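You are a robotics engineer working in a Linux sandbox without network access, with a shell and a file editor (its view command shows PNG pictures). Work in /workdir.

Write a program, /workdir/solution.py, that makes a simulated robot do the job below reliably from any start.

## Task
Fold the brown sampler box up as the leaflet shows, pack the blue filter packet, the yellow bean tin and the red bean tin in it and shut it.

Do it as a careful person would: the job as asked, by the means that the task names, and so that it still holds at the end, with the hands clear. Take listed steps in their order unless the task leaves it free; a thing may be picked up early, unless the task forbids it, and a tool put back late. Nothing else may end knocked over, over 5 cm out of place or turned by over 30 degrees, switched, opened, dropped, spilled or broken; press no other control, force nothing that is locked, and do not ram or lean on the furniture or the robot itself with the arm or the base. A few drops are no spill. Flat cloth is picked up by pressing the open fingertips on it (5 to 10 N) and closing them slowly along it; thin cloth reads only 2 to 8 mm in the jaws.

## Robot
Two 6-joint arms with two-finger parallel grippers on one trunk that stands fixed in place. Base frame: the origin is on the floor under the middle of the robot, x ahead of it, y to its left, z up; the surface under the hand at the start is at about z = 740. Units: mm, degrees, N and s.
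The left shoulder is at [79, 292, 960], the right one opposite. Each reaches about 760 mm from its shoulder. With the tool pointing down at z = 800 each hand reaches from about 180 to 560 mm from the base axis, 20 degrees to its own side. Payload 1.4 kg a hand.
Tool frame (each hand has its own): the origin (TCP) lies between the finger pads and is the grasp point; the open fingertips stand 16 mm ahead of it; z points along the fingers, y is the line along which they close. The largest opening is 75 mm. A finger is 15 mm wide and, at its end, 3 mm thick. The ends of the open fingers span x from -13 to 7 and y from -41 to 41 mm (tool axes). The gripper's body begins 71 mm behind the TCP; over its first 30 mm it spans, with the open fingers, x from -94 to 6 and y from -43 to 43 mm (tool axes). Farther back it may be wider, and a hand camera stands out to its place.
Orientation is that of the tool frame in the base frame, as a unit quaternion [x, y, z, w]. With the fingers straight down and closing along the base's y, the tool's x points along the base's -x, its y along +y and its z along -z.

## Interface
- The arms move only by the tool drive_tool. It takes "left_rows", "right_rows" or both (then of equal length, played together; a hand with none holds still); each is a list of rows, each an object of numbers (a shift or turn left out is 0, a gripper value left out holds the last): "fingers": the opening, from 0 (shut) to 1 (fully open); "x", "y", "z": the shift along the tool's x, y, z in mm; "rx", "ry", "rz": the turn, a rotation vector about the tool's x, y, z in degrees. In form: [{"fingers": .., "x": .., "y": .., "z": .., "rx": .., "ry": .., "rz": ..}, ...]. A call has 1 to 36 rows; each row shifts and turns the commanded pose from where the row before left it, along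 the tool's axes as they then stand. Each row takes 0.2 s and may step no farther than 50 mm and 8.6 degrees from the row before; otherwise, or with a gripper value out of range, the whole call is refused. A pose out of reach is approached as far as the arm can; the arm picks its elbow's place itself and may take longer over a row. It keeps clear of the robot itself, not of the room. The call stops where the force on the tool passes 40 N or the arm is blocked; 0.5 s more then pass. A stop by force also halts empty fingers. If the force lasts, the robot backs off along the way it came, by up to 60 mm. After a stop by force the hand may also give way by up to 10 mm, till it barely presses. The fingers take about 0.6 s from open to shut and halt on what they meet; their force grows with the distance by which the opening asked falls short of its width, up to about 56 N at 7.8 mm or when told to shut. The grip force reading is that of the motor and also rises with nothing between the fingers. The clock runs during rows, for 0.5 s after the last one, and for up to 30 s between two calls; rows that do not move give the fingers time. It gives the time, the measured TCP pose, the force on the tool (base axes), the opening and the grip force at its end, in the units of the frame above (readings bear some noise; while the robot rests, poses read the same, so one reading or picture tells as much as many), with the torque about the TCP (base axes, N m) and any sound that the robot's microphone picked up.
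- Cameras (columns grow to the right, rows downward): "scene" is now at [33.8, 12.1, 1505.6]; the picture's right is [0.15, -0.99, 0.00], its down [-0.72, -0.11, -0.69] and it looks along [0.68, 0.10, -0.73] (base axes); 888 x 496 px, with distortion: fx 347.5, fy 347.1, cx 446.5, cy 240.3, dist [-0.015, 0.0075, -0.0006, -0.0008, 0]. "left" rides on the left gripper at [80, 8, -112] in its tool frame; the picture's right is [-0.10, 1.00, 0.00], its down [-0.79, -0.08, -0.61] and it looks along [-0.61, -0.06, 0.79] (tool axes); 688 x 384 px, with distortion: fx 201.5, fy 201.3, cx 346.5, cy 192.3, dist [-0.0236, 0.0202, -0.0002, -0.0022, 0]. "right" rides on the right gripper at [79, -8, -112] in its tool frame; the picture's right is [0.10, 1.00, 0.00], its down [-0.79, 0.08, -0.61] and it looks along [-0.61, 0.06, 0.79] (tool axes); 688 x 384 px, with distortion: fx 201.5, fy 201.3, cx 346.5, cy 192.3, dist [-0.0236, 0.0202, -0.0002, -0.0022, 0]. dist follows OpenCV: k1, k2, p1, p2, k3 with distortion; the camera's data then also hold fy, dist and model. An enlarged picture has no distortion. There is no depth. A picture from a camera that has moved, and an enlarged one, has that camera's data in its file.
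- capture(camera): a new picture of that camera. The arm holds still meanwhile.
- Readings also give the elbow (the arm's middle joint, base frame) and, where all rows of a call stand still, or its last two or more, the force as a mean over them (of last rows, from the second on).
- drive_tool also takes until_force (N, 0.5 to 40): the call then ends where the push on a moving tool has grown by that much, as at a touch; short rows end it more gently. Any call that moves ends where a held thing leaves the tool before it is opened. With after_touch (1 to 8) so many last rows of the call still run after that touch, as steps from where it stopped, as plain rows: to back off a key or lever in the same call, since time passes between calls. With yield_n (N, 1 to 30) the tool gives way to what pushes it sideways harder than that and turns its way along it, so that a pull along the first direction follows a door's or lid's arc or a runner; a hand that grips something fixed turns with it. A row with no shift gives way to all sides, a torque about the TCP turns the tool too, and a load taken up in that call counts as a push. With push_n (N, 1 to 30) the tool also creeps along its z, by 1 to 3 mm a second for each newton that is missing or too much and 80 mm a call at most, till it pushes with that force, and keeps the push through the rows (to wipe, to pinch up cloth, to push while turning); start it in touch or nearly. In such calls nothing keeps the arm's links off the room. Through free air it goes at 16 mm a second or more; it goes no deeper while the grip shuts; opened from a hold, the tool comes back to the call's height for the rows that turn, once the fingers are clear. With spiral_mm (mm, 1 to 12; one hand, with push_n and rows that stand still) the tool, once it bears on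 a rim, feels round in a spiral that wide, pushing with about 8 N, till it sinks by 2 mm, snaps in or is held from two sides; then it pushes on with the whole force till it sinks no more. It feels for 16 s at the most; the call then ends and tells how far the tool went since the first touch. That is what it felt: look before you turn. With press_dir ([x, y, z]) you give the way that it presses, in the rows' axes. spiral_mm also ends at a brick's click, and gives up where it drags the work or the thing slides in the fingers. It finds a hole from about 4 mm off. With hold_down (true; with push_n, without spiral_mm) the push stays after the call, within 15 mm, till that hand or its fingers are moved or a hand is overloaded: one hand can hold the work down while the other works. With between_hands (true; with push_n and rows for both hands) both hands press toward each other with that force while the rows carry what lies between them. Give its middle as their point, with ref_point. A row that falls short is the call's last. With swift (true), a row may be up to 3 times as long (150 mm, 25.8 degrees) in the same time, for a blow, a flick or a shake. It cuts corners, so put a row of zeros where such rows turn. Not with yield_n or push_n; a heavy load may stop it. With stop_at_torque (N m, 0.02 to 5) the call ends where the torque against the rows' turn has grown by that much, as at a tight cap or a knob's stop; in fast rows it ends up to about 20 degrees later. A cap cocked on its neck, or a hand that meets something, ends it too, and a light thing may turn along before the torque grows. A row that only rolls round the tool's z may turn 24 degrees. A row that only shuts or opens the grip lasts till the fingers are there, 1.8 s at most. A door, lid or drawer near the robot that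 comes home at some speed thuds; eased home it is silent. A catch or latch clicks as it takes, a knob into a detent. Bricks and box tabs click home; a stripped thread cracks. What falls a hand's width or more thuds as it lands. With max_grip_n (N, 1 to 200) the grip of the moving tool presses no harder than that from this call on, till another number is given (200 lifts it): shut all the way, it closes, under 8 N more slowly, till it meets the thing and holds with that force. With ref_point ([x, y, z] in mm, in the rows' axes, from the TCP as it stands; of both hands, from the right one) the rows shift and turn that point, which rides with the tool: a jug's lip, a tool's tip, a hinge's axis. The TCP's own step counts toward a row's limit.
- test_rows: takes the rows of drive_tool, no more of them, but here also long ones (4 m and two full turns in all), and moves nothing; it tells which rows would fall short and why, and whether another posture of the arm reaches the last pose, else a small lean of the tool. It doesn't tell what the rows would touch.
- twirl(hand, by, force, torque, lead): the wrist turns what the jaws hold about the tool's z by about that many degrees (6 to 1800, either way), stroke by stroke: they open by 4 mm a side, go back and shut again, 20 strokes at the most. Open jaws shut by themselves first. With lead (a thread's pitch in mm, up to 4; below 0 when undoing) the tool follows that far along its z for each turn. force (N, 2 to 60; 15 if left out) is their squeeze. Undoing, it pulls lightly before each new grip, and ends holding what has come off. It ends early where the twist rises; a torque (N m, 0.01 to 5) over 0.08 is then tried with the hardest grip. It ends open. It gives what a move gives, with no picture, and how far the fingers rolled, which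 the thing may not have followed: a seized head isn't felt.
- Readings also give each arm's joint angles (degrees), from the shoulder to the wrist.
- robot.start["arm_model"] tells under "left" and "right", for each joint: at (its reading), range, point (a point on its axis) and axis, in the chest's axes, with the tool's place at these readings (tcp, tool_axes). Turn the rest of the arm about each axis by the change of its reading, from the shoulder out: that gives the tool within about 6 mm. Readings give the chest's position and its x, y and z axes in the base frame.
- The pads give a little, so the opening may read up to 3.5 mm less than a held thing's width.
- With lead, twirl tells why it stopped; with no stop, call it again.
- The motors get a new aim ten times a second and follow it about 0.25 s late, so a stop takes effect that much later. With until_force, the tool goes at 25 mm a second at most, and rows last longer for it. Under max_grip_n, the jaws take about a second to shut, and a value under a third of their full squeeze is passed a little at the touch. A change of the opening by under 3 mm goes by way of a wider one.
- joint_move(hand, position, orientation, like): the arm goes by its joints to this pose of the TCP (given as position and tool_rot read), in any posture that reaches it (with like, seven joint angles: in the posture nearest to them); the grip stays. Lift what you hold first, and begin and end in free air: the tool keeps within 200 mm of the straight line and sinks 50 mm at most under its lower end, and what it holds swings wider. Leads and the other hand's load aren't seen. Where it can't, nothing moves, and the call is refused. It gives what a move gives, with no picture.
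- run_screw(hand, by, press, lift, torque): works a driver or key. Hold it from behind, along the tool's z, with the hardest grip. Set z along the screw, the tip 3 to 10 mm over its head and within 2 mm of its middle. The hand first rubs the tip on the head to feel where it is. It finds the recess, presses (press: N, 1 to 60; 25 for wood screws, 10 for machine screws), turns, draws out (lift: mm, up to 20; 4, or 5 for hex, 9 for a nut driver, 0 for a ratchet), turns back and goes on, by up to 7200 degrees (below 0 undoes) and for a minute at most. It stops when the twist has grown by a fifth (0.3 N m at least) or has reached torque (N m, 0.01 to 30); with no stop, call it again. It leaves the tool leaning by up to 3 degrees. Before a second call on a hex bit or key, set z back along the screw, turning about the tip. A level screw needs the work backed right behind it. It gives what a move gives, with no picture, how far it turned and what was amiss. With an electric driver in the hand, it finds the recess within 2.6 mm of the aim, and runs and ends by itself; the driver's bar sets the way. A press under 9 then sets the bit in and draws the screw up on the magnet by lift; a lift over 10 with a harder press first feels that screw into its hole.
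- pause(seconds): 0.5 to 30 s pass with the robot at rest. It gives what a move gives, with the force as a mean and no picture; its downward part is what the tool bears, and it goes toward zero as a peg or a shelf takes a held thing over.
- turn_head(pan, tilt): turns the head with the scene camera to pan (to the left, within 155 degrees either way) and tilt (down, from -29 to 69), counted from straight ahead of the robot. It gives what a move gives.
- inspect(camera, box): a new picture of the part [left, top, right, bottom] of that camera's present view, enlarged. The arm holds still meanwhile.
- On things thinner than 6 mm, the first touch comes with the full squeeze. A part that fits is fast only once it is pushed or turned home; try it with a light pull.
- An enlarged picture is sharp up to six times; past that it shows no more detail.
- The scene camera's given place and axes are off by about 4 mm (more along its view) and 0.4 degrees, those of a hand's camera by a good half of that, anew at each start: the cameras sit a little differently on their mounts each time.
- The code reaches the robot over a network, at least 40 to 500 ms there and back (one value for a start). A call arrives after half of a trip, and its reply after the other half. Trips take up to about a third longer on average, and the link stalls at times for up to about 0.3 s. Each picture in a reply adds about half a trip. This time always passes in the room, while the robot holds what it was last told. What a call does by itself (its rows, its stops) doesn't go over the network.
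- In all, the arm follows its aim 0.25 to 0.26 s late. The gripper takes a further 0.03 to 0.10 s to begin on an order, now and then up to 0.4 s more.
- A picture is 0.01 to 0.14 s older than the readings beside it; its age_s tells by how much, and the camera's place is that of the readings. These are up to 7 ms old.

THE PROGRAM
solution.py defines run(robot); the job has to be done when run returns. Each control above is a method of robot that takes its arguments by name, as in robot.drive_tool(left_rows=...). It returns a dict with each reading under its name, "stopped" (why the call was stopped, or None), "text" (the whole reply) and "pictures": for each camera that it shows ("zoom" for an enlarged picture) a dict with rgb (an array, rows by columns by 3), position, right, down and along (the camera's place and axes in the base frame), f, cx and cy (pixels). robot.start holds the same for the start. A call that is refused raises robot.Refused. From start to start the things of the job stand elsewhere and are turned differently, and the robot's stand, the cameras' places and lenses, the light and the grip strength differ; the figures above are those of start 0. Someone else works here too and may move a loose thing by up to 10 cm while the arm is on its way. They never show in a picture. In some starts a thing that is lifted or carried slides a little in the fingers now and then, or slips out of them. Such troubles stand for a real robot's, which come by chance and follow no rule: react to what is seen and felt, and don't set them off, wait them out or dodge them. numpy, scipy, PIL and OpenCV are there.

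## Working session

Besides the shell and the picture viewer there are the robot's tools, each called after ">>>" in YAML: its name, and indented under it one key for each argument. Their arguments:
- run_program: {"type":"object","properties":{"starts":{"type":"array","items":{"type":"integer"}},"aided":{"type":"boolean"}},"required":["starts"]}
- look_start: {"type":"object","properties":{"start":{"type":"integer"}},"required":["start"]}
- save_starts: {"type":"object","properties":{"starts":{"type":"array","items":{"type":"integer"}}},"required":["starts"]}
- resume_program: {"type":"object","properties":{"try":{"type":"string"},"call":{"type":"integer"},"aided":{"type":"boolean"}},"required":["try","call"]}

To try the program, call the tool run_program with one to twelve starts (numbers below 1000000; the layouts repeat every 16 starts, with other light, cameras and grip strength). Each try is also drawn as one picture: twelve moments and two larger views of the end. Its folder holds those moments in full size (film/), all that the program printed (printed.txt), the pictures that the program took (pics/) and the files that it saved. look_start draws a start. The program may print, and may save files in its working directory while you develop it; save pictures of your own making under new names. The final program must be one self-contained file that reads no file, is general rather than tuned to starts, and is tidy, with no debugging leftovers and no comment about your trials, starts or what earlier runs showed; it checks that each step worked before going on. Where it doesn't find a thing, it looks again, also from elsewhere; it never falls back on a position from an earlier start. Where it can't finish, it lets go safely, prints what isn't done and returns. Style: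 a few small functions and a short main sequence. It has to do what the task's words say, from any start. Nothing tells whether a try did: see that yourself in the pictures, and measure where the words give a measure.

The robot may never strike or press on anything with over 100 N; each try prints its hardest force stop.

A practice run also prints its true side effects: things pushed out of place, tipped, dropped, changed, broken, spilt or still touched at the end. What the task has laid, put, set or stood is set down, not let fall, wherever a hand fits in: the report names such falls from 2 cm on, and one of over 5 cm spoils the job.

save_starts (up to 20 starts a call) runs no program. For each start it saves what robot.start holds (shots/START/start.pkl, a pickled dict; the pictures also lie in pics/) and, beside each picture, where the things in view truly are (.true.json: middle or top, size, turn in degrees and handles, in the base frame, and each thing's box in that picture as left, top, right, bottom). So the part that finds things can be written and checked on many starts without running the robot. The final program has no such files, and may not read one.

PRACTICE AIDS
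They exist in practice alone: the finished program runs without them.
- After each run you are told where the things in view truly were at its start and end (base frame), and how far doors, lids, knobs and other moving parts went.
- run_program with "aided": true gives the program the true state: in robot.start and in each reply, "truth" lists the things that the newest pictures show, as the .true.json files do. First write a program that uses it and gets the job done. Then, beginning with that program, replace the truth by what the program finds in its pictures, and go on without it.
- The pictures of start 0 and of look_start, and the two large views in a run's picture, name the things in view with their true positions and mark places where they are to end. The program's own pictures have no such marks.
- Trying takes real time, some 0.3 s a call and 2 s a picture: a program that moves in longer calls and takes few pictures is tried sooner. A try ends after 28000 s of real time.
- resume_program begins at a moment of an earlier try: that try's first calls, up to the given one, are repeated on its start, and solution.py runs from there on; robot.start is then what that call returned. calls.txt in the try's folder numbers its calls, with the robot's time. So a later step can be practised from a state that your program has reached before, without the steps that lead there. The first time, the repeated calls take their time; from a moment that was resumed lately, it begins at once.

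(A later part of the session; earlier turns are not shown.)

```bash
cd /workdir; for s in 3 12 15; do echo == $s; awk '/STEP folding the lid flap/{f=1} f' runs/051_start$s/log.txt | grep -v -e '\.fold' -e '\.pinch' -e '\.clamp' | cut -c1-210 | tail -48 | head -40; done
```

```text
== 3
509    .lift_lid:9 r tip [ -82.6 -255.7   21.9] e [-0.6 -1.1  0.8] 0.6 F [0 0 1] w 2.0 g 57.0
510   TEXT ['stops so far: 2, the hardest at 40 N']
510    .lift_lid:12 r tip [ -82.5 -173.9  143.2] e [-0.5 -3.4 -1.3] 0.6 F [-2 -4 -5] w 2.0 g 56.9
511   TEXT ['stops so far: 2, the hardest at 40 N']
512   TEXT ['stops so far: 2, the hardest at 40 N']
512    .lift_lid:14 r tip [ -81.7 -228.8   93. ] e [ 0.3 -0.7  0.6] 0.5 F [ 4  1 -1] w 2.0 g 57.1
513   TEXT ['stops so far: 2, the hardest at 40 N']
513    .lift_lid:15 r tip [ -81.1 -244.4  179.8] e [ 0.9 -0.8 -0.2] 0.5 F [-2  0 -2] w 24.3 g 0.0
515   SEE r nw=90 fw=91 nfe=90 ffe=90 nbe=88 fbe=89 nwi=90 fwi=94 F=90 T=77 I=102 L=-2 flap=81 | [394.   37.1] 1 moved [ 0.3  0.6 -0.1]
515 STEP lifting the lid 2 t 820 real 1595 cpu 30
516   TEXT ['stops so far: 2, the hardest at 40 N']
517   TEXT ['stops so far: 2, the hardest at 40 N']
518   SEE r nw=90 fw=91 nfe=90 ffe=90 nbe=88 fbe=89 nwi=87 fwi=94 F=90 T=77 I=102 L=22 flap=120 | [393.8  34.6] 1 moved [-0.2 -2.4  0.2]
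519   TEXT ['stops so far: 3, the hardest at 40 N', 'stopped in row 2 (left hand): the force on the tool passed its limit at 40 N (the readings are from after the stop); the commanded pose is now the measured o
520   TEXT ['stops so far: 3, the hardest at 40 N']
520    .lift_lid:9 r tip [ -87.6 -251.2   20. ] e [-5.6  3.9  1.8] 1.7 F [-3  0  1] w 2.1 g 56.9
521   TEXT ['stops so far: 3, the hardest at 40 N']
521    .lift_lid:12 r tip [ -84.  -166.6  146.3] e [-2.   4.   1.8] 1.7 F [-4 -3 -2] w 2.1 g 56.5
522   TEXT ['stops so far: 3, the hardest at 40 N']
523   TEXT ['stops so far: 3, the hardest at 40 N']
523    .lift_lid:14 r tip [ -84.  -224.    95.2] e [-2.   4.2  2.8] 1.6 F [1 1 0] w 2.1 g 57.4
524   TEXT ['stops so far: 3, the hardest at 40 N']
524    .lift_lid:15 r tip [ -81.2 -242.   180.8] e [0.8 1.6 0.8] 0.8 F [ 0  1 -2] w 23.9 g 0.1
526   SEE r nw=90 fw=91 nfe=90 ffe=90 nbe=88 fbe=89 nwi=91 fwi=94 F=90 T=77 I=102 L=22 flap=82 | [395.3  39.1] 0 moved [ 1.5  4.5 -0.8]
526 STEP lifting the lid 3 t 839 real 1635 cpu 30
527   TEXT ['stops so far: 3, the hardest at 40 N']
528   TEXT ['stops so far: 3, the hardest at 40 N']
529   SEE r nw=90 fw=91 nfe=90 ffe=90 nbe=88 fbe=89 nwi=91 fwi=94 F=90 T=77 I=102 L=4 flap=82 | [395.3  41.2] -0 moved [ 0.1  2.1 -0.3]
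530   TEXT ['stops so far: 3, the hardest at 40 N']
530    .lift_lid:9 r tip [ -82.6 -238.6   62.2] e [-0.6  0.1  0.5] 0.3 F [2 0 0] w 1.9 g 57.3
531   TEXT ['stops so far: 3, the hardest at 40 N']
531    .lift_lid:12 r tip [ -83.1 -173.3  140.3] e [-1.1 -2.8 -4.2] 0.8 F [-4 -5 -7] w 1.9 g 57.2
532   TEXT ['stops so far: 3, the hardest at 40 N']
533   TEXT ['stops so far: 3, the hardest at 40 N']
533    .lift_lid:14 r tip [ -81.1 -226.2   91.3] e [ 0.9  1.9 -1.1] 0.5 F [ 4  5 -8] w 1.9 g 56.9
534   TEXT ['stops so far: 4, the hardest at 40 N', 'stopped in row 1 (left hand): the force on the tool passed its limit at 40 N (the readings are from after the stop); the commanded pose is now the measured o
535   TEXT ['stops so far: 4, the hardest at 40 N']
535    .lift_lid:15 r tip [ -82.3 -244.1  178. ] e [-0.3 -0.5 -2. ] 0.4 F [ 0  0 -2] w 24.4 g 0.1
537   SEE r nw=90 fw=91 nfe=90 ffe=90 nbe=88 fbe=89 nwi=90 fwi=94 F=90 T=77 I=102 L=4 flap=82 | [395.4  42. ] -0 moved [0.1 0.8 0. ]
537 GIVEUP lifting the lid
== 12
450    .hold:9 l tip [  -2.8 -170.2   14. ] e [-2.8  0.6  1. ] 0.5 F [-4  4  1] w 0.1 g 46.2
451    .hold:10 l tip [  -1.8 -169.9    5.4] e [-1.8  0.9  1.4] 0.4 F [-3  2  1] w 0.1 g 46.1
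452    .hold:10 l tip [  -1.1 -170.4    4.3] e [-1.1  0.3  2.3] 0.4 F [-1  0  2] w 0.1 g 46.2
453    .hold:10 l tip [  -1.8 -170.1    2.6] e [-1.8  0.6  2.6] 0.3 F [-4  3  4] w 0.1 g 46.2
454    .hold:10 l tip [  -1.1 -170.2    2.4] e [-1.1  0.6  4.4] 0.3 F [-1  3  4] w 0.1 g 45.8
455    .hold:10 l tip [  -1.1 -171.7    4.1] e [-1.1 -1.   8. ] 0.5 F [-2  1  8] w 0.1 g 45.7
456    .hold:10 l tip [  -2.  -169.2    3.9] e [-2.   1.5 -0. ] 0.7 F [ 0  1 24] w 0.1 g 46.4
461   SEE r nw=91 fw=91 nfe=90 ffe=90 nbe=86 fbe=88 nwi=92 fwi=93 F=90 T=81 I=98 flap=82 | [414.6  39.5] 1 moved [ 0. -0. -0.]
461 STEP lifting the lid 0 t 813 real 1487 cpu 28
462    .travel:3 r tip [ -21.2 -316.7  108.2] e [-1.2 -0.2 -1.8] 0.4 F [-1  0 -2] w 27.7 g 0.1
464    .let_go:7 l tip [-15.7 -72.8 124.8] e [ 3.4 -1.2  0.1] 0.6 F [ 4 -3 -1] w 0.1 g 45.4
466    .hold:9 l tip [-0.7 39.3 12.4] e [-0.7  0.6  0.4] 0.4 F [-3  3  1] w 0.1 g 46.1
467    .hold:10 l tip [-0.3 38.8  3.8] e [-0.3  0.2  0.8] 0.2 F [0 0 1] w 0.1 g 45.9
468    .hold:10 l tip [-0.5 38.6  2. ] e [-0.5 -0.   1. ] 0.2 F [0 0 1] w 0.1 g 45.9
469    .hold:10 l tip [-1.  39.1  0.7] e [-1.   0.4  1.7] 0.3 F [-1  1  4] w 0.1 g 45.4
470    .hold:10 l tip [-0.5 38.   1.3] e [-0.5 -0.6  4.3] 0.1 F [-3  2  8] w 0.1 g 45.8
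471    .hold:10 l tip [-0.4 39.3  1.6] e [-0.4  0.6  0.3] 0.6 F [-1  1 24] w 0.1 g 46.2
473   SEE r nw=91 fw=91 nfe=90 ffe=90 nbe=86 fbe=88 nwi=92 fwi=93 F=90 T=81 I=98 flap=82 | [414.7  39.5] 1 moved [ 0.  -0.1 -0. ]
474    .lift_lid:9 r tip [ -81.9 -256.4   22. ] e [ 0.1 -1.8  0.7] 0.3 F [-2  0  2] w 2.2 g 60.3
475    .lift_lid:12 r tip [ -81.3 -171.7  144.2] e [ 0.7 -1.1 -0.2] 0.6 F [-2 -3 -2] w 2.2 g 60.1
477    .lift_lid:14 r tip [ -81.4 -227.7   92.2] e [ 0.6  0.4 -0.3] 0.5 F [ 3  2 -1] w 2.2 g 60.3
478    .lift_lid:15 r tip [ -82.  -245.3  180.1] e [ 0.  -1.7  0.1] 0.5 F [ 0  1 -3] w 24.0 g 0.0
480   SEE r nw=91 fw=91 nfe=90 ffe=90 nbe=87 fbe=88 nwi=90 fwi=93 F=90 T=81 I=98 flap=82 | [414.7  41.1] 1 moved [ 0.   1.6 -0.1]
480 STEP lifting the lid 1 t 845 real 1544 cpu 28
483   SEE r nw=91 fw=91 nfe=90 ffe=90 nbe=87 fbe=88 nwi=90 fwi=93 F=90 T=81 I=98 L=-2 flap=82 | [414.7  41.2] 1 moved [0.  0.1 0. ]
484    .lift_lid:9 r tip [ -82.2 -255.2   20.6] e [-0.2 -0.6 -0.5] 0.3 F [-2  1  1] w 2.0 g 60.5
485    .lift_lid:12 r tip [ -81.6 -172.   142.6] e [ 0.4 -1.5 -1.8] 0.4 F [-2 -4 -4] w 2.0 g 60.1
487    .lift_lid:14 r tip [ -80.7 -227.7   92.4] e [ 1.3  0.5 -0. ] 0.4 F [ 2  3 -2] w 2.0 g 59.8
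488    .lift_lid:15 r tip [ -83.4 -244.2  178. ] e [-1.4 -0.6 -2. ] 0.6 F [-1  0 -2] w 24.1 g 0.0
490   SEE r nw=91 fw=91 nfe=90 ffe=90 nbe=87 fbe=89 nwi=90 fwi=93 F=90 T=81 I=98 L=-2 flap=82 | [414.7  42.2] 1 moved [ 0.   1.1 -0.1]
490 STEP lifting the lid 2 t 865 real 1586 cpu 29
493   SEE r nw=91 fw=91 nfe=90 ffe=90 nbe=87 fbe=89 nwi=90 fwi=93 F=90 T=81 I=98 flap=85 | [414.8  42.7] 1 moved [ 0.1  0.5 -0. ]
494    .lift_lid:9 r tip [ -82.4 -256.4   17.4] e [-0.4 -1.3 -0.6] 0.4 F [-2  1  2] w 1.9 g 60.4
495    .lift_lid:12 r tip [ -81.9 -172.6  142.8] e [ 0.1 -2.  -1.6] 0.5 F [-3 -4 -5] w 1.9 g 59.9
497    .lift_lid:14 r tip [ -80.9 -229.1   91.5] e [ 1.1 -0.9 -0.9] 0.4 F [ 2  2 -2] w 1.9 g 59.6
498    .lift_lid:15 r tip [ -81.4 -245.   178.3] e [ 0.6 -1.4 -1.7] 0.6 F [ 0  0 -2] w 23.8 g 0.1
500   SEE r nw=91 fw=91 nfe=90 ffe=90 nbe=87 fbe=89 nwi=90 fwi=93 F=90 T=81 I=98 flap=81 | [414.6  42.5] 1 moved [-0.1 -0.1 -0.1]
500 STEP lifting the lid 3 t 886 real 1627 cpu 29
503   SEE r nw=91 fw=91 nfe=90 ffe=90 nbe=87 fbe=89 nwi=86 fwi=93 F=90 T=81 I=98 L=23 flap=121 | [414.6  39.1] 1 moved [-0.1 -3.4  0.1]
504    .lift_lid:9 r tip [-112.3 -272.1   12.3] e [-30.3 -17.2  -6.9] 8.8 F [-7 -8  5] w 0.1 g 44.5
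== 15
477   SEE r nw=90 fw=90 nfe=90 ffe=90 nbe=83 fbe=89 nwi=94 fwi=94 F=90 T=78 I=101 flap=88 | [434.2  27.6] 1 moved [-1.4  6.4  0.2]
479    .hold:9 l tip [   0.5 -170.3   14.8] e [0.5 0.5 1.8] 0.3 F [-5  6  2] w 0.2 g 41.9
480    .hold:10 l tip [   0.  -171.4    5.8] e [ 0.  -0.7  1.8] 0.4 F [1 0 1] w 0.2 g 41.5
481    .hold:10 l tip [  -0.2 -171.4    3.8] e [-0.2 -0.7  1.8] 0.2 F [1 0 1] w 0.2 g 41.8
482    .hold:10 l tip [   0.2 -170.7    2.7] e [0.2 0.1 2.6] 0.2 F [-2  2  3] w 0.2 g 41.5
483    .hold:10 l tip [  -0.2 -171.1    2.7] e [-0.2 -0.3  4.7] 0.1 F [-5  6  6] w 0.2 g 41.3
484    .hold:10 l tip [   0.7 -170.1    4.7] e [0.7 0.7 2. ] 0.7 F [ 0  1 27] w 0.2 g 40.9
489   SEE r nw=90 fw=90 nfe=90 ffe=90 nbe=83 fbe=89 nwi=94 fwi=94 F=90 T=78 I=101 flap=84 | [434.4  27.5] 1 moved [ 0.1 -0.1 -0.1]
489 STEP lifting the lid 0 t 964 real 1685 cpu 28
490    .travel:3 r tip [ -20.3 -316.3  108.4] e [-0.8  0.2 -1.6] 0.3 F [ 4  0 -2] w 28.1 g 0.0
492    .let_go:7 l tip [-17.4 -71.  120.1] e [ 1.7  0.6 -3.3] 0.2 F [ 4 -3  0] w 0.2 g 41.2
494    .hold:9 l tip [-1.  37.6 12.9] e [-1.  -1.1  0.9] 0.4 F [0 1 1] w 0.2 g 41.4
495    .hold:10 l tip [-0.8 38.   2.9] e [-0.8 -0.7 -0.1] 0.3 F [-4  2  2] w 0.2 g 42.2
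496    .hold:10 l tip [-1.5 38.1  2. ] e [-1.5 -0.5  1. ] 0.2 F [0 1 3] w 0.2 g 41.0
497    .hold:10 l tip [-1.1 38.7  2.1] e [-1.1  0.1  3.1] 0.2 F [0 1 3] w 0.2 g 42.0
498    .hold:10 l tip [ 0.7 38.1  3.4] e [ 0.7 -0.5  6.5] 0.6 F [1 0 9] w 0.2 g 41.9
499    .hold:10 l tip [ 0.4 39.3  3.4] e [ 0.4  0.7 -0. ] 0.2 F [-1  1 24] w 0.2 g 41.1
501   SEE r nw=90 fw=90 nfe=90 ffe=90 nbe=83 fbe=89 nwi=94 fwi=94 F=90 T=78 I=101 flap=84 | [434.4  27.4] 1 moved [ 0.  -0.1 -0. ]
502    .lift_lid:9 r tip [ -82.4 -254.3   21.5] e [-0.4  0.3 -0. ] 0.2 F [-2  2  2] w 2.0 g 54.2
503    .lift_lid:12 r tip [ -82.  -171.8  143.4] e [-0.  -1.2 -1.1] 0.3 F [-3 -3 -2] w 2.0 g 53.9
505    .lift_lid:14 r tip [ -81.6 -227.    93.4] e [0.4 1.2 1. ] 0.2 F [ 3  2 -1] w 2.0 g 54.2
506    .lift_lid:15 r tip [ -81.8 -244.9  177.8] e [ 0.2 -1.3 -2.1] 0.2 F [ 0  1 -1] w 24.3 g 0.2
508   SEE r nw=89 fw=90 nfe=90 ffe=90 nbe=84 fbe=89 nwi=90 fwi=94 F=90 T=78 I=101 flap=84 | [434.4  29.3] 1 moved [ 0.1  1.8 -0.1]
508 STEP lifting the lid 1 t 999 real 1742 cpu 28
511   SEE r nw=89 fw=90 nfe=90 ffe=90 nbe=84 fbe=89 nwi=90 fwi=94 F=90 T=78 I=101 L=-2 flap=84 | [434.5  29.3] 1 moved [0.1 0.  0. ]
512    .lift_lid:9 r tip [ -81.7 -256.3   20.8] e [ 0.3 -1.7 -0.4] 0.1 F [ 0 -1  0] w 2.2 g 54.0
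513    .lift_lid:12 r tip [ -82.9 -173.3  142.7] e [-0.9 -2.7 -1.8] 0.8 F [-3 -4 -3] w 2.2 g 54.2
515    .lift_lid:14 r tip [ -81.4 -228.6   92.4] e [ 0.6 -0.5 -0.1] 0.6 F [-1  1 -3] w 2.2 g 53.8
516    .lift_lid:15 r tip [ -81.4 -245.8  178.5] e [ 0.6 -2.2 -1.5] 0.4 F [-2  0 -2] w 24.2 g 0.1
518   SEE r nw=89 fw=90 nfe=90 ffe=90 nbe=84 fbe=89 nwi=90 fwi=94 F=90 T=78 I=101 L=-2 flap=84 | [434.5  29.9] 1 moved [ 0.   0.6 -0.1]
518 STEP lifting the lid 2 t 1021 real 1783 cpu 28
521   SEE r nw=89 fw=90 nfe=90 ffe=90 nbe=84 fbe=89 nwi=90 fwi=94 F=90 T=78 I=101 flap=85 | [434.6  30.7] 1 moved [ 0.1  0.8 -0. ]
522    .lift_lid:9 r tip [ -82.9 -255.    19. ] e [-0.9  0.1  0.8] 0.6 F [ 0 -1  1] w 2.2 g 54.3
523    .lift_lid:12 r tip [ -83.2 -173.9  141.7] e [-1.2 -3.4 -2.8] 0.6 F [-5 -3 -3] w 2.2 g 54.6
525    .lift_lid:14 r tip [ -81.7 -227.7   93.1] e [0.3 0.5 0.7] 0.2 F [ 1  3 -4] w 2.2 g 53.7
526    .lift_lid:15 r tip [ -83.  -245.5  178.6] e [-1.  -1.9 -1.4] 0.4 F [ 0  1 -2] w 24.2 g 0.1
528   SEE r nw=89 fw=89 nfe=90 ffe=90 nbe=84 fbe=89 nwi=90 fwi=94 F=90 T=78 I=101 flap=83 | [434.5  29.9] 1 moved [-0.1 -0.8 -0.1]
528 STEP lifting the lid 3 t 1043 real 1822 cpu 29
531   SEE r nw=89 fw=89 nfe=90 ffe=90 nbe=84 fbe=89 nwi=90 fwi=94 F=90 T=78 I=101 flap=85 | [434.5  30.5] 1 moved [ 0.   0.7 -0. ]
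532    .lift_lid:9 r tip [ -83.  -255.7   21.6] e [-1.  -0.9  1.7] 0.3 F [0 0 2] w 2.2 g 53.6
```

```bash
cd /workdir; python3 -c "
import pickle
rec=pickle.load(open('runs/051_start3/rec.pkl','rb'))
print(len(rec))
for r in rec[-12:]:
    print(r['n'],r['cam'],r['zoom'],r['tag'],[(t['name'][18:],t.get('now')) for t in r['truth'] if 'back' in t['name'] or t['name'].endswith('lid')])
for t in rec[-1]['truth']: print(t)
"; ls runs/051_start3/pics | tail -12; ls runs/051_start3
```

```text
128
498 right False ('hover', ()) [('lid', -0.0), ('left back ear', 89.0)]
504 right False ('lift_lid', ('back wall', 'lid')) [('left back ear', 89.0), ('right back ear', 87.3)]
505 scene True ('lift_lid', ('back wall', 'lid')) [('left back ear', 89.0), ('right back ear', 87.3)]
508 right False ('hover', ()) [('lid', -1.5), ('left back ear', 89.0)]
514 right False ('lift_lid', ('back wall', 'lid')) [('left back ear', 89.0), ('right back ear', 87.7)]
515 scene True ('lift_lid', ('back wall', 'lid')) [('left back ear', 89.0), ('right back ear', 87.7)]
518 right False ('hover', ()) [('lid', 22.5), ('left back ear', 89.0)]
525 right False ('lift_lid', ('back wall', 'lid')) [('left back ear', 89.0), ('right back ear', 87.5)]
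526 scene True ('lift_lid', ('back wall', 'lid')) [('left back ear', 89.0), ('right back ear', 87.5)]
529 right False ('hover', ()) [('lid', 4.3), ('left back ear', 89.0)]
536 right False ('lift_lid', ('back wall', 'lid')) [('left back ear', 89.0), ('right back ear', 87.7)]
537 scene True ('lift_lid', ('back wall', 'lid')) [('left back ear', 89.0), ('right back ear', 87.7)]
{'name': 'brown sampler box', 'centre': [395.0, 39.0, 741.0], 'size': [173.0, 183.0, 3.0], 'yaw': 180.0, 'tilt': 0, 'foot_top_z': [740.0, 743.0]}
{'name': 'blue filter packet', 'centre': [491.0, 278.0, 749.0], 'size': [52.0, 72.0, 18.0], 'yaw': 90.0, 'tilt': 0, 'foot_top_z': [740.0, 758.0]}
{'name': 'brown sampler box inside', 'top': [395.0, 37.0, 743.0], 'size': [146.0, 146.0], 'yaw': 180.0}
{'name': 'yellow bean tin', 'centre': [406.0, 276.0, 750.0], 'size': [54.0, 54.0, 20.0], 'yaw': -165.0, 'tilt': 0, 'foot_top_z': [740.0, 760.0]}
{'name': 'red bean tin', 'centre': [322.0, 276.0, 750.0], 'size': [54.0, 54.0, 20.0], 'yaw': -105.0, 'tilt': 0, 'foot_top_z': [740.0, 760.0]}
{'name': 'brown sampler box inner wall', 'centre': [395.0, 124.0, 770.0], 'handles': [[395.0, 123.0, 752.0]], 'moves': 'turns', 'axis': [1.0, 0.0, 0.0], 'pivot': [395.0, 124.0, 796.0], 'now': 102.3, 'shut_open': [90.0, 0.0]}
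{'name': 'brown sampler box front wall', 'centre': [395.0, 131.0, 768.0], 'moves': 'turns', 'axis': [1.0, 0.0, 0.0], 'pivot': [395.0, 131.0, 741.0], 'now': 89.6, 'shut_open': [90.0, 0.0]}
{'name': 'brown sampler box wall top', 'centre': [395.0, 127.0, 795.0], 'moves': 'turns', 'axis': [1.0, 0.0, 0.0], 'pivot': [395.0, 131.0, 794.0], 'now': 76.8, 'shut_open': [90.0, 0.0]}
{'name': 'brown sampler box left front ear', 'centre': [452.0, 127.0, 767.0], 'handles': [[429.0, 127.0, 756.0]], 'moves': 'turns', 'axis': [-0.02, 0.0, 1.0], 'pivot': [481.0, 127.0, 769.0], 'now': 89.6, 'shut_open': [90.0, 0.0]}
{'name': 'brown sampler box right front ear', 'centre': [338.0, 127.0, 768.0], 'handles': [[361.0, 127.0, 764.0]], 'moves': 'turns', 'axis': [0.0, 0.0, -1.0], 'pivot': [309.0, 127.0, 769.0], 'now': 89.6, 'shut_open': [90.0, 0.0]}
{'name': 'brown sampler box left side', 'centre': [481.0, 39.0, 768.0], 'moves': 'turns', 'axis': [0.0, -1.0, 0.0], 'pivot': [482.0, 39.0, 741.0], 'now': 91.2, 'shut_open': [90.0, 0.0]}
{'name': 'brown sampler box right side', 'centre': [309.0, 39.0, 768.0], 'moves': 'turns', 'axis': [0.0, 1.0, 0.0], 'pivot': [309.0, 39.0, 741.0], 'now': 89.9, 'shut_open': [90.0, 0.0]}
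{'name': 'brown sampler box right lid wing', 'centre': [313.0, -182.0, 807.0], 'handles': [[313.0, -189.0, 826.0]], 'moves': 'turns', 'axis': [0.0, 0.95, -0.3], 'pivot': [313.0, -185.0, 786.0], 'now': 89.8, 'shut_open': [90.0, 0.0]}
{'name': 'brown sampler box lid flap', 'centre': [395.0, -264.0, 834.0], 'handles': [[395.0, -262.0, 848.0]], 'moves': 'turns', 'axis': [-1.0, 0.0, 0.0], 'pivot': [395.0, -267.0, 812.0], 'now': 81.5, 'shut_open': [90.0, 0.0]}
{'name': 'brown sampler box left back ear', 'centre': [452.0, -50.0, 767.0], 'handles': [[429.0, -50.0, 756.0]], 'moves': 'turns', 'axis': [0.02, 0.0, -1.0], 'pivot': [481.0, -49.0, 769.0], 'now': 89.0, 'shut_open': [90.0, 0.0]}
{'name': 'brown sampler box right back ear', 'centre': [338.0, -50.0, 768.0], 'handles': [[360.0, -51.0, 764.0]], 'moves': 'turns', 'axis': [0.0, 0.0, 1.0], 'pivot': [309.0, -49.0, 769.0], 'now': 87.7, 'shut_open': [90.0, 0.0]}
566_right.json
566_right.png
574_right.json
574_right.png
575_zoom.json
575_zoom.png
578_right.json
578_right.png
585_right.json
585_right.png
586_zoom.json
586_zoom.png
calls.txt
film
film.png
log.txt
pics
printed.txt
rec.pkl
solution.py
```

```bash
cd /workdir; for s in 0 9 10; do echo == $s; grep -v -e '\.calibrate' -e '\.__init__' runs/051_start$s/log.txt | cut -c1-230 | head -42; done
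```

```text
== 0
3   GOODS {'blue filter packet': array([ 612.,  196., -138.]), 'yellow bean tin': array([403., 151.,  87.]), 'red bean tin': array([701.,  77., -99.])}
4 LAYOUT 0 (96, 172, 5, 10) [497.8 -93.9] -19.617484939537242
28 CAL left [ 0.4 -1.2 -0.1 -0.1  1.7  2.3 -0.8 -2.4 -6.1  0.3 -1.3 -3.2  0.1 -0.1 -0. ] [0.7 1.2 0.5 1.4 0.9 0.6]
53 CAL right [ 0.2 -1.3  0.7  0.7  0.5  3.9  7.8 -1.5 -5.5 -0.3  0.1  1.7 -0.1  0.1  0. ] [0.6 1.2 1.8 2.1 1.1 0.9]
54 STEP setting the yellow bean tin aside 0 t 96 real 234 cpu 17
56    .pick:6 l tip [-173.   198.5   74.7] e [-0.9 -0.1 -0.3] 0.3 F [ 0 -1  0] w 75.0 g 0.1
57   GOOD yellow bean tin [403. 151.  87.]
58    .pick:13 l tip [-172.   198.1    5.9] e [ 0.3 -0.6  0.9] 0.2 F [0 0 2] w 75.0 g 0.0
59    .pick:14 l tip [-172.   198.4    5.8] e [ 0.3 -0.2  0.8] 0.2 F [0 1 1] w 52.9 g 16.9
60    .pick:15 l tip [-173.9  197.4   33.3] e [-1.5 -1.2 -1.7] 0.1 F [-1  0 -2] w 52.9 g 16.6
61    .put:2 l tip [-262.3  297.6   32.6] e [-1.  -0.8 -2.4] 0.5 F [ 3  0 -2] w 52.9 g 16.9
62    .put:4 l tip [-260.1  298.4    6.2] e [ 1.2 -0.   3.2] 0.5 F [-3 -2 13] w 52.9 g 17.3
63    .put:6 l tip [-262.2  298.1   83.6] e [-0.9 -0.4 -1.4] 0.3 F [ 0  0 -2] w 64.1 g 0.1
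64   GOOD yellow bean tin [354. 275. 165.]
64 STEP setting the blue filter packet aside 0 t 114 real 269 cpu 17
66    .pick:6 l tip [  8.6 312.8  74. ] e [-0.8  1.3 -1. ] 0.3 F [5 1 0] w 75.0 g 0.1
67   GOOD blue filter packet [ 612.  196. -138.]
68    .pick:13 l tip [  9.5 312.5   7.2] e [0.  1.  2.2] 0.3 F [-1  0  2] w 75.0 g 0.2
69    .pick:14 l tip [  8.5 311.4   3.7] e [-0.9 -0.  -1.3] 0.3 F [-5 -2  0] w 51.4 g 16.3
70    .pick:15 l tip [  9.1 311.8  32.3] e [-0.3  0.3 -2.7] 0.4 F [ 1  1 -2] w 51.4 g 16.1
71    .put:2 l tip [-182.7  325.5   34.1] e [-1.7 -1.7 -0.9] 0.7 F [ 3  1 -2] w 51.2 g 17.0
72    .put:4 l tip [-181.2  326.7    5.6] e [-0.1 -0.5  2.6] 0.6 F [-2 -1  5] w 51.2 g 16.4
73    .put:6 l tip [-181.   327.6   81.7] e [ 0.1  0.4 -3.3] 0.1 F [-1  1 -2] w 62.4 g 0.0
74   GOOD blue filter packet [438. 275. -90.]
74 STEP setting the red bean tin aside 0 t 132 real 300 cpu 17
76    .draw_nearer:11 l tip [136.7 228.5  31.6] e [-0.9 -1.   3.1] 0.1 F [ 5  0 -1] w 19.9 g 0.0
77    .draw_nearer:12 l tip [136.8 229.8  18.3] e [-0.8  0.3  0.8] 0.2 F [-8  0  1] w 19.9 g 0.1
78    .draw_nearer:12 l tip [142.7 229.9  22.7] e [5.1 0.5 7.2] 1.7 F [7 0 0] w 19.9 g 0.1
79    .draw_nearer:12 l tip [141.  229.   19.3] e [ 3.5 -0.4  5.8] 1.0 F [-6 -1  2] w 19.9 g 0.0
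80    .draw_nearer:12 l tip [142.7 229.   19.6] e [ 5.1 -0.5  8.1] 1.6 F [ 2 -1  3] w 19.9 g 0.0
81    .draw_nearer:12 l tip [144.  229.6  19.2] e [6.4 0.2 9.7] 1.8 F [-6  0  3] w 19.9 g 0.0
82    .draw_nearer:12 l tip [149.7 229.5  23.4] e [12.2  0.1 15.9] 3.3 F [7 0 3] w 19.9 g 0.0
83    .draw_nearer:13 l tip [-11.5 287.2   2.3] e [-18.6  -2.8 -20.5] 4.9 F [6 0 0] w 19.9 g 0.0
84    .draw_nearer:14 l tip [  6.9 291.   77.9] e [-0.3  1.  -2.6] 0.3 F [ 0  0 -2] w 19.9 g 0.0
85    .travel:3 l tip [  9.  290.5 107.3] e [ 1.9  0.6 -2.7] 0.2 F [ 0  0 -2] w 19.9 g 0.0
87   GOODS {'blue filter packet': array([438., 275., -90.]), 'yellow bean tin': array([354., 275., 165.]), 'red bean tin': array([701.,  77., -99.])}
87 STEP setting the red bean tin aside 1 t 150 real 329 cpu 18
89    .draw_nearer:11 l tip [137.  228.6  29.2] e [-1.2 -0.6  0.7] 0.1 F [5 0 0] w 19.9 g 0.0
90    .draw_nearer:12 l tip [138.5 229.6  19.6] e [0.3 0.3 2.1] 0.1 F [-9  0  4] w 19.9 g 0.1
91    .draw_nearer:12 l tip [142.  229.7  19.4] e [3.8 0.5 3.9] 0.9 F [-7  0  2] w 19.9 g 0.0
92    .draw_nearer:12 l tip [142.5 229.3  19.6] e [4.3 0.  6.1] 1.0 F [-6  0  3] w 19.9 g 0.1
93    .draw_nearer:12 l tip [144.1 229.   19.6] e [ 5.9 -0.3  8.1] 1.5 F [-6 -1  3] w 19.9 g 0.1
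== 9
3   GOODS {'blue filter packet': array([ 227.,  332., -118.]), 'yellow bean tin': array([ 529.,  209., -116.]), 'red bean tin': array([225., 161.,  45.])}
4 LAYOUT 9 (96, 172, 5, 10) [369.9 -31.4] -28.311845856864736
28 CAL left [ 0.5 -1.   0.3 -2.6  2.2 -2.6 -7.5 -7.5 -0.6  1.4 -0.5 -1.4 -0.2 -0.3  0. ] [3.3 4.  2.1 5.  2.9 4.4]
53 CAL right [ 0.  -0.3  1.2 -4.3  1.2  1.9 -9.1  1.4  4.8 -0.5  2.7 -0.8 -0.5 -0.2  0. ] [0.7 0.8 0.6 1.5 1.2 1.1]
54 STEP setting the blue filter packet aside 0 t 89 real 200 cpu 16
56    .draw_nearer:11 l tip [-295.9  249.1   26.3] e [-0.9 -0.1  1.3] 0.2 F [1 0 1] w 20.0 g 0.1
57    .draw_nearer:12 l tip [-293.8  249.8   16.2] e [1.2 0.6 2.2] 0.1 F [ 1 -1 10] w 20.0 g 0.0
58    .draw_nearer:13 l tip [-199.9  275.8   16.4] e [-27.4  -9.5   0.2] 5.9 F [-6 -2  8] w 19.5 g 0.0
59    .draw_nearer:14 l tip [-173.8  286.3   75.3] e [-1.4  0.9 -1.7] 0.5 F [-1 -1 -2] w 19.9 g 0.0
60    .travel:3 l tip [-172.9  285.6  108.4] e [-0.5  0.3 -1.6] 0.3 F [-1 -1 -1] w 19.9 g 0.0
62   GOODS {'blue filter packet': array([ 326.,  312., -115.]), 'yellow bean tin': array([ 529.,  209., -116.]), 'red bean tin': array([225., 161.,  45.])}
62 STEP setting the red bean tin aside 0 t 100 real 220 cpu 17
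64    .pick:6 l tip [-219.4  100.7   74.9] e [-0.6  0.1 -0.1] 0.2 F [ 0  0 -1] w 74.9 g 0.0
65   GOOD red bean tin [225. 161.  45.]
66   TEXT ["left hand out of reach, approached as far as the arm can: row 3 (row 3: the arm would meet the robot's body; short by 8.0 mm and 0.0 degrees)"]
67   TEXT ["left hand out of reach, approached as far as the arm can: row 1 (row 1: the arm would meet the robot's body; short by 39.0 mm and 0.0 degrees)"]
67    .pick:13 l tip [-218.5  100.8   43.9] e [0. 0. 0.] 0.0 F [-1  0  1] w 74.9 g 0.0
67 TROUBLE a hand fell short
68    .back_off:8 l tip [-216.1  111.6  100.2] e [-0.7  0.1 -1.6] 0.3 F [ 0 -1 -1] w 74.9 g 0.0
69    .travel:3 l tip [-215.9  112.3  107.7] e [-0.6  0.8 -2.3] 0.4 F [ 1 -1 -2] w 74.9 g 0.1
71   GOODS {'blue filter packet': array([ 326.,  312., -115.]), 'yellow bean tin': array([ 529.,  209., -116.]), 'red bean tin': array([225., 161.,  45.])}
73   SEE r  | [369.9 -31.4] -28 moved [ 0.  0. -0.]
73 STEP setting the red bean tin aside 1 t 110 real 241 cpu 17
75    .pick:6 l tip [-218.4  101.2   75.3] e [0.5 0.6 0.3] 0.3 F [1 0 0] w 74.9 g 0.1
76   GOOD red bean tin [225. 161.  45.]
77   TEXT ["left hand out of reach, approached as far as the arm can: row 3 (row 3: the arm would meet the robot's body; short by 9.0 mm and 0.0 degrees)"]
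78   TEXT ["left hand out of reach, approached as far as the arm can: row 1 (row 1: the arm would meet the robot's body; short by 39.0 mm and 0.0 degrees)"]
78    .pick:13 l tip [-218.7  101.5   43.8] e [0. 0. 0.] 0.0 F [ 0 -1  2] w 74.9 g 0.0
78 TROUBLE a hand fell short
79    .back_off:8 l tip [-215.6  111.2  101.2] e [-0.2 -0.9 -0.5] 0.3 F [ 0  0 -1] w 74.9 g 0.1
80    .travel:3 l tip [-216.2  111.1  108.8] e [-0.8 -1.  -1.2] 0.3 F [ 0  0 -2] w 74.9 g 0.1
82   GOODS {'blue filter packet': array([ 326.,  312., -115.]), 'yellow bean tin': array([ 529.,  209., -116.]), 'red bean tin': array([225., 161.,  45.])}
84   SEE r  | [369.9 -31.4] -28 moved [ 0.  0. -0.]
84 STEP setting the red bean tin aside 2 t 121 real 262 cpu 17
86    .pick:6 l tip [-219.6  101.5   74.6] e [-0.8  0.9 -0.4] 0.2 F [2 0 0] w 74.9 g 0.1
87   GOOD red bean tin [225. 161.  45.]
88   TEXT ["left hand out of reach, approached as far as the arm can: row 3 (row 3: the arm would meet the robot's body; short by 8.0 mm and 0.0 degrees)"]
89   TEXT ["left hand out of reach, approached as far as the arm can: row 1 (row 1: the arm would meet the robot's body; short by 39.0 mm and 0.0 degrees)"]
89    .pick:13 l tip [-218.9  101.1   43.7] e [0. 0. 0.] 0.0 F [1 0 0] w 74.9 g 0.1
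89 TROUBLE a hand fell short
90    .back_off:8 l tip [-215.3  109.8  100.5] e [ 0.4 -1.9 -1.1] 0.4 F [ 1 -1 -2] w 74.9 g 0.0
91    .travel:3 l tip [-215.4  110.5  109.2] e [ 0.3 -1.2 -0.8] 0.4 F [-1  0 -1] w 74.9 g 0.1
== 10
3   GOODS {'blue filter packet': array([ 545.,  106., -144.]), 'yellow bean tin': array([235., 114.,  67.]), 'red bean tin': array([478., -42., 164.])}
4 LAYOUT 10 (80, 165, 5, 0) [ 313.7 -263.6] -24.173665333309522
28 CAL left [-0.4 -1.1  0.3 -0.5 -0.5 -0.2 -2.3 -4.3 -5.5  3.6 -1.3 -3.2  0.2 -0.1  0. ] [1.2 1.5 7.9 7.  1.1 0.8]
53 CAL right [ 0.  -1.1  0.4 -3.5  1.2 -0.7 -9.9  1.8 -1.5 -2.9  0.8  0.3  0.1  0.1 -0. ] [0.7 0.8 0.7 1.3 1.2 0.7]
54 STEP setting the yellow bean tin aside 0 t 89 real 213 cpu 16
56    .pick:6 l tip [-226.3  312.2   75.2] e [0.3 0.2 0.2] 0.2 F [0 1 0] w 75.0 g 0.1
57   GOOD yellow bean tin [235. 114.  67.]
58   TEXT ["left hand out of reach, approached as far as the arm can: row 4 (row 4: the arm would meet the robot's body; short by 5.0 mm and 0.0 degrees)"]
59   TEXT ["left hand out of reach, approached as far as the arm can: row 1 (row 1: the arm would meet the robot's body; short by 26.0 mm and 0.0 degrees)"]
59    .pick:13 l tip [-225.9  312.3   30.5] e [0. 0. 0.] 0.0 F [0 0 1] w 75.0 g 0.2
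59 TROUBLE a hand fell short
60    .back_off:8 l tip [-223.3  322.3   85.9] e [-0.2 -0.9 -2.4] 0.3 F [ 1 -1 -2] w 75.0 g 0.1
61    .travel:3 l tip [-222.8  322.4  108. ] e [ 0.3 -0.8 -2. ] 0.3 F [ 0 -1 -1] w 75.0 g 0.1
63   GOODS {'blue filter packet': array([ 545.,  106., -144.]), 'yellow bean tin': array([235., 114.,  67.]), 'red bean tin': array([478., -42., 164.])}
65   SEE r  | [ 313.7 -263.6] -24 moved [-0.  0. -0.]
65 STEP setting the yellow bean tin aside 1 t 99 real 236 cpu 17
67    .pick:6 l tip [-226.4  312.9   74.5] e [ 0.1  0.7 -0.5] 0.5 F [ 2 -1 -1] w 75.0 g 0.0
68   GOOD yellow bean tin [235. 114.  67.]
69   TEXT ["left hand out of reach, approached as far as the arm can: row 4 (row 4: the arm would meet the robot's body; short by 5.0 mm and 0.0 degrees)"]
70   TEXT ["left hand out of reach, approached as far as the arm can: row 1 (row 1: the arm would meet the robot's body; short by 25.0 mm and 1.0 degrees)"]
70    .pick:13 l tip [-226.1  313.3   30.1] e [0. 0. 0.] 0.0 F [0 0 2] w 75.0 g 0.0
70 TROUBLE a hand fell short
71    .back_off:8 l tip [-223.6  321.8   88.3] e [-0.  -2.3  0.3] 0.5 F [-1 -1 -1] w 75.0 g 0.1
72    .travel:3 l tip [-223.   322.6  108.6] e [ 0.6 -1.5 -1.4] 0.5 F [ 0 -1 -2] w 75.0 g 0.0
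74   GOODS {'blue filter packet': array([ 545.,  106., -144.]), 'yellow bean tin': array([235., 114.,  67.]), 'red bean tin': array([478., -42., 164.])}
76   SEE r  | [ 313.7 -263.6] -24 moved [0. 0. 0.]
76 STEP setting the yellow bean tin aside 2 t 109 real 257 cpu 17
78    .pick:6 l tip [-227.3  312.5   74.7] e [-0.9  0.3 -0.3] 0.4 F [3 1 0] w 75.0 g 0.1
79   GOOD yellow bean tin [235. 114.  67.]
80   TEXT ["left hand out of reach, approached as far as the arm can: row 4 (row 4: the arm would meet the robot's body; short by 5.0 mm and 0.0 degrees)"]
81   TEXT ["left hand out of reach, approached as far as the arm can: row 1 (row 1: the arm would meet the robot's body; short by 24.0 mm and 0.0 degrees)"]
81    .pick:13 l tip [-225.9  313.6   29.7] e [0. 0. 0.] 0.0 F [-1 -1  1] w 75.0 g 0.1
81 TROUBLE a hand fell short
82    .back_off:8 l tip [-223.   323.8   86.2] e [ 0.3 -0.6 -1.3] 0.1 F [ 0 -1 -2] w 75.0 g 0.0
83    .travel:3 l tip [-222.3  323.2  108.9] e [ 0.9 -1.2 -1.1] 0.1 F [ 0  0 -2] w 75.0 g 0.1
85   GOODS {'blue filter packet': array([ 545.,  106., -144.]), 'yellow bean tin': array([235., 114.,  67.]), 'red bean tin': array([478., -42., 164.])}
87   SEE r  | [ 313.7 -263.6] -24 moved [0. 0. 0.]
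87 STEP setting the yellow bean tin aside 3 t 119 real 278 cpu 17
89    .pick:6 l tip [-226.9  312.5   74.9] e [-0.5  0.3 -0.1] 0.4 F [ 3  0 -1] w 75.0 g 0.1
90   GOOD yellow bean tin [235. 114.  67.]
91   TEXT ["left hand out of reach, approached as far as the arm can: row 4 (row 4: the arm would meet the robot's body; short by 7.0 mm and 0.0 degrees)"]
92   TEXT ["left hand out of reach, approached as far as the arm can: row 1 (row 1: the arm would meet the robot's body; short by 27.0 mm and 0.0 degrees)"]
```

```bash
cd /workdir; ls shots | head -30; python3 - <<'E'
import json,glob,numpy as np
for s in range(16):
    f=glob.glob(f'shots/{s}/pics/*scene.true.json')+glob.glob(f'shots/{s}/*scene.true.json')
    if not f: continue
    d=json.load(open(f[0])); d=d if isinstance(d,list) else d.get('things',d)
    out=[]
    for t in d:
        if t['name'] in('blue filter packet','yellow bean tin','red bean tin'):
            c=np.array(t['centre'][:2]);v=c-[60,300];r=np.hypot(*v);h=np.degrees(np.arctan2(v[1],v[0]))
            out.append('%s (%d,%d) rL %d rR %d'%(t['name'][:3],*c,r,np.hypot(*(c-[60,-300])))+(' off %d'%((t['yaw']+90-h+90)%180-90) if 'pack' in t['name'] else ''))
    print(s,' | '.join(sorted(out)))
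E
```

```text
0
1
10
11
12
13
14
15
2
3
4
5
6
8
9
0 blu (612,196) rL 561 rR 742 off -37 | red (701,77) rL 678 rR 743 | yel (403,151) rL 373 rR 566
1 blu (517,203) rL 467 rR 679 off -56 | red (712,174) rL 664 rR 806 | yel (377,123) rL 363 rR 528
2 blu (563,48) rL 562 rR 611 off -86 | red (442,153) rL 409 rR 592 | yel (298,60) rL 338 rR 431
3 blu (502,27) rL 519 rR 549 off 61 | red (424,192) rL 379 rR 612 | yel (403,25) rL 439 rR 472
4 blu (604,277) rL 544 rR 793 off -87 | red (607,127) rL 573 rR 693 | yel (498,206) rL 447 rR 669
5 blu (500,128) rL 472 rR 613 off 66 | red (603,160) rL 560 rR 711 | yel (361,109) rL 356 rR 507
6 blu (647,-15) rL 666 rR 652 off -64 | red (657,79) rL 636 rR 707 | yel (262,92) rL 289 rR 440
8 blu (680,117) rL 646 rR 747 off -3 | red (432,173) rL 393 rR 601 | yel (563,219) rL 509 rR 722
9 blu (227,332) rL 170 rR 653 off -38 | red (225,161) rL 215 rR 489 | yel (529,209) rL 477 rR 692
10 blu (545,106) rL 522 rR 632 off -32 | red (478,-42) rL 540 rR 491 | yel (235,114) rL 255 rR 449
11 blu (741,184) rL 690 rR 835 off 49 | red (691,287) rL 631 rR 861 | yel (483,330) rL 424 rR 758
12 blu (542,58) rL 539 rR 600 off -65 | red (466,146) rL 434 rR 603 | yel (374,129) rL 357 rR 531
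13 blu (451,220) rL 399 rR 650 off -70 | red (625,106) rL 597 rR 695 | yel (463,128) rL 438 rR 587
14 blu (635,81) rL 615 rR 689 off -53 | red (603,188) rL 554 rR 730 | yel (466,166) rL 427 rR 618
15 blu (589,167) rL 545 rR 705 off -9 | red (444,31) rL 468 rR 506 | yel (455,151) rL 422 rR 599
```

```bash
cd /workdir; for s in 2 4 6 8 11; do echo == $s; grep -e STEP -e GOODS -e TROUBLE -e 'draw_nearer:13' runs/051_start$s/log.txt | sed 's/array//g; s/filter packet//g; s/bean tin//g' | cut -c1-150 | awk '/STEP/{n++} n<6' | tail -9; done; grep -e 'draw_nearer' runs/051_start8/log.txt | head -9
```

```text
== 2
76 STEP setting the blue  aside 0 t 149 real 307 cpu 19
85    .draw_nearer:13 l tip [165.7 335.3  -1.8] e [-15.    2.9 -16.9] 4.0 F [ 2 -3  0] w 19.5 g 0.0
89   GOODS {'blue ': ([563.,  48., -23.]), 'yellow ': ([ 321.,  273., -136.]), 'red ': ([404., 273.,   0.])}
89 STEP setting the blue  aside 1 t 167 real 335 cpu 20
98    .draw_nearer:13 l tip [163.7 338.5  -1.6] e [-17.3   6.1 -16.8] 4.2 F [ 3 -3 -1] w 19.4 g 0.0
102   GOODS {'blue ': ([563.,  48., -23.]), 'yellow ': ([ 321.,  273., -136.]), 'red ': ([404., 273.,   0.])}
102 STEP setting the blue  aside 2 t 185 real 363 cpu 20
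111    .draw_nearer:13 l tip [165.4 337.1  -1.6] e [-15.6   4.7 -16.3] 4.1 F [ 3 -2 -1] w 19.3 g 0.2
115   GOODS {'blue ': ([563.,  48., -23.]), 'yellow ': ([ 321.,  273., -136.]), 'red ': ([404., 273.,   0.])}
== 4
77 STEP setting the blue  aside 1 t 118 real 275 cpu 17
86    .draw_nearer:13 l tip [158.7 385.4   1.6] e [-13.7   2.7 -15.7] 3.6 F [ 5 -2 -1] w 20.2 g 0.1
90   GOODS {'blue ': ([604., 277.,   0.]), 'yellow ': ([341., 275.,  45.]), 'red ': ([ 607.,  127., -106.])}
90 STEP setting the blue  aside 2 t 132 real 299 cpu 17
99    .draw_nearer:13 l tip [158.3 386.6   0.3] e [-14.1   3.9 -16.2] 3.5 F [ 3 -1  0] w 20.2 g 0.1
103   GOODS {'blue ': ([604., 277.,   0.]), 'yellow ': ([341., 275.,  45.]), 'red ': ([ 607.,  127., -106.])}
103 STEP setting the blue  aside 3 t 145 real 321 cpu 18
112    .draw_nearer:13 l tip [156.4 387.6   0.4] e [-16.    4.8 -16. ] 4.0 F [ 4 -1  0] w 20.2 g 0.0
116   GOODS {'blue ': ([604., 277.,   0.]), 'yellow ': ([341., 275.,  45.]), 'red ': ([ 607.,  127., -106.])}
== 6
77 STEP setting the red  aside 1 t 130 real 297 cpu 17
86    .draw_nearer:13 l tip [135.1 297.8  -3.6] e [-14.4   0.7 -17.4] 3.9 F [ 5 -2 -1] w 20.0 g 0.0
90   GOODS {'blue ': ([647., -15.,  -3.]), 'yellow ': ([ 322.,  274., -135.]), 'red ': ([ 655.,   80., -140.])}
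90 STEP setting the red  aside 2 t 147 real 323 cpu 17
99    .draw_nearer:13 l tip [132.  298.5  -4. ] e [-16.9   1.4 -17.5] 3.9 F [ 5 -1 -2] w 20.1 g 0.1
103   GOODS {'blue ': ([647., -15.,  -3.]), 'yellow ': ([ 322.,  274., -135.]), 'red ': ([ 654.,   82., -141.])}
103 STEP setting the red  aside 3 t 163 real 348 cpu 17
112    .draw_nearer:13 l tip [132.3 299.   -3.1] e [-15.8   0.5 -16.2] 3.7 F [ 6 -2 -1] w 20.0 g 0.0
116   GOODS {'blue ': ([647., -15.,  -3.]), 'yellow ': ([ 322.,  274., -135.]), 'red ': ([ 653.,   82., -141.])}
== 8
74 STEP setting the blue  aside 0 t 113 real 261 cpu 17
83    .draw_nearer:13 l tip [-42.  305.3   0. ] e [-11.1  -7.1 -16.1] 3.3 F [4 1 1] w 20.3 g 0.2
87   GOODS {'blue ': ([721.,  72.,  66.]), 'yellow ': ([ 438.,  272., -121.]), 'red ': ([ 353.,  273., -166.])}
87 STEP setting the blue  aside 1 t 128 real 285 cpu 17
96    .draw_nearer:13 l tip [-46.2 302.2   0.1] e [-12.5  -6.9 -17. ] 3.7 F [5 0 2] w 20.3 g 0.2
100   GOODS {'blue ': ([727.,  70.,  66.]), 'yellow ': ([ 438.,  272., -121.]), 'red ': ([ 353.,  273., -166.])}
100 STEP setting the blue  aside 2 t 143 real 310 cpu 17
109    .draw_nearer:13 l tip [-41.2 302.5  -0.1] e [-11.   -7.5 -15.7] 3.3 F [5 1 1] w 20.3 g 0.1
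113   GOODS {'blue ': ([725.,  72.,  66.]), 'yellow ': ([ 438.,  272., -121.]), 'red ': ([ 353.,  273., -166.])}
== 11
80 STEP setting the red  aside 2 t 147 real 282 cpu 18
89    .draw_nearer:13 l tip [ 29.9 285.1  -2.6] e [-16.7  -3.3 -18.3] 3.9 F [4 1 2] w 20.1 g 0.6
93   GOODS {'blue ': ([741., 184., 130.]), 'yellow ': ([ 483.,  330., -110.]), 'red ': ([668., 298., -45.])}
93 STEP setting the red  aside 3 t 166 real 311 cpu 19
102    .draw_nearer:13 l tip [ 32.3 285.7  -1. ] e [-13.5  -2.5 -16.6] 3.9 F [5 2 0] w 20.1 g 0.1
106   GOODS {'blue ': ([741., 184., 130.]), 'yellow ': ([ 483.,  330., -110.]), 'red ': ([668., 298., -45.])}
106 STEP setting the red  aside 4 t 184 real 339 cpu 19
115    .draw_nearer:13 l tip [ 28.4 283.8  -1.2] e [-17.3  -4.4 -18.4] 4.2 F [ 5  1 -1] w 20.1 g 0.1
119   GOODS {'blue ': ([741., 184., 130.]), 'yellow ': ([ 483.,  330., -110.]), 'red ': ([668., 298., -45.])}
76    .draw_nearer:11 l tip [ 56.6 305.5  28.8] e [-0.3 -1.2  0.3] 0.5 F [-4 -3  2] w 20.4 g 0.1
77    .draw_nearer:12 l tip [ 56.3 307.   19.2] e [-0.7  0.3  1.7] 0.5 F [-1  0  1] w 20.4 g 0.2
78    .draw_nearer:12 l tip [ 56.5 307.   17.5] e [-0.4  0.2  2. ] 0.4 F [ 0 -1  2] w 20.4 g 0.1
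79    .draw_nearer:12 l tip [ 58.1 307.6  17.2] e [1.2 0.9 3.7] 0.5 F [-2 -1  2] w 20.4 g 0.2
80    .draw_nearer:12 l tip [ 60.9 307.8  18. ] e [3.9 1.1 6.6] 1.1 F [-4 -2  3] w 20.4 g 0.1
81    .draw_nearer:12 l tip [ 61.8 308.6  16.9] e [4.8 1.8 7.4] 1.4 F [ 0 -1  3] w 20.4 g 0.2
82    .draw_nearer:12 l tip [ 63.8 309.   16.5] e [6.8 2.3 9. ] 1.9 F [1 0 4] w 20.4 g 0.0
83    .draw_nearer:13 l tip [-42.  305.3   0. ] e [-11.1  -7.1 -16.1] 3.3 F [4 1 1] w 20.3 g 0.2
84    .draw_nearer:14 l tip [-30.8 311.9  79. ] e [ 0.1 -0.5 -1.5] 0.5 F [ 2  2 -2] w 20.4 g 0.0
```

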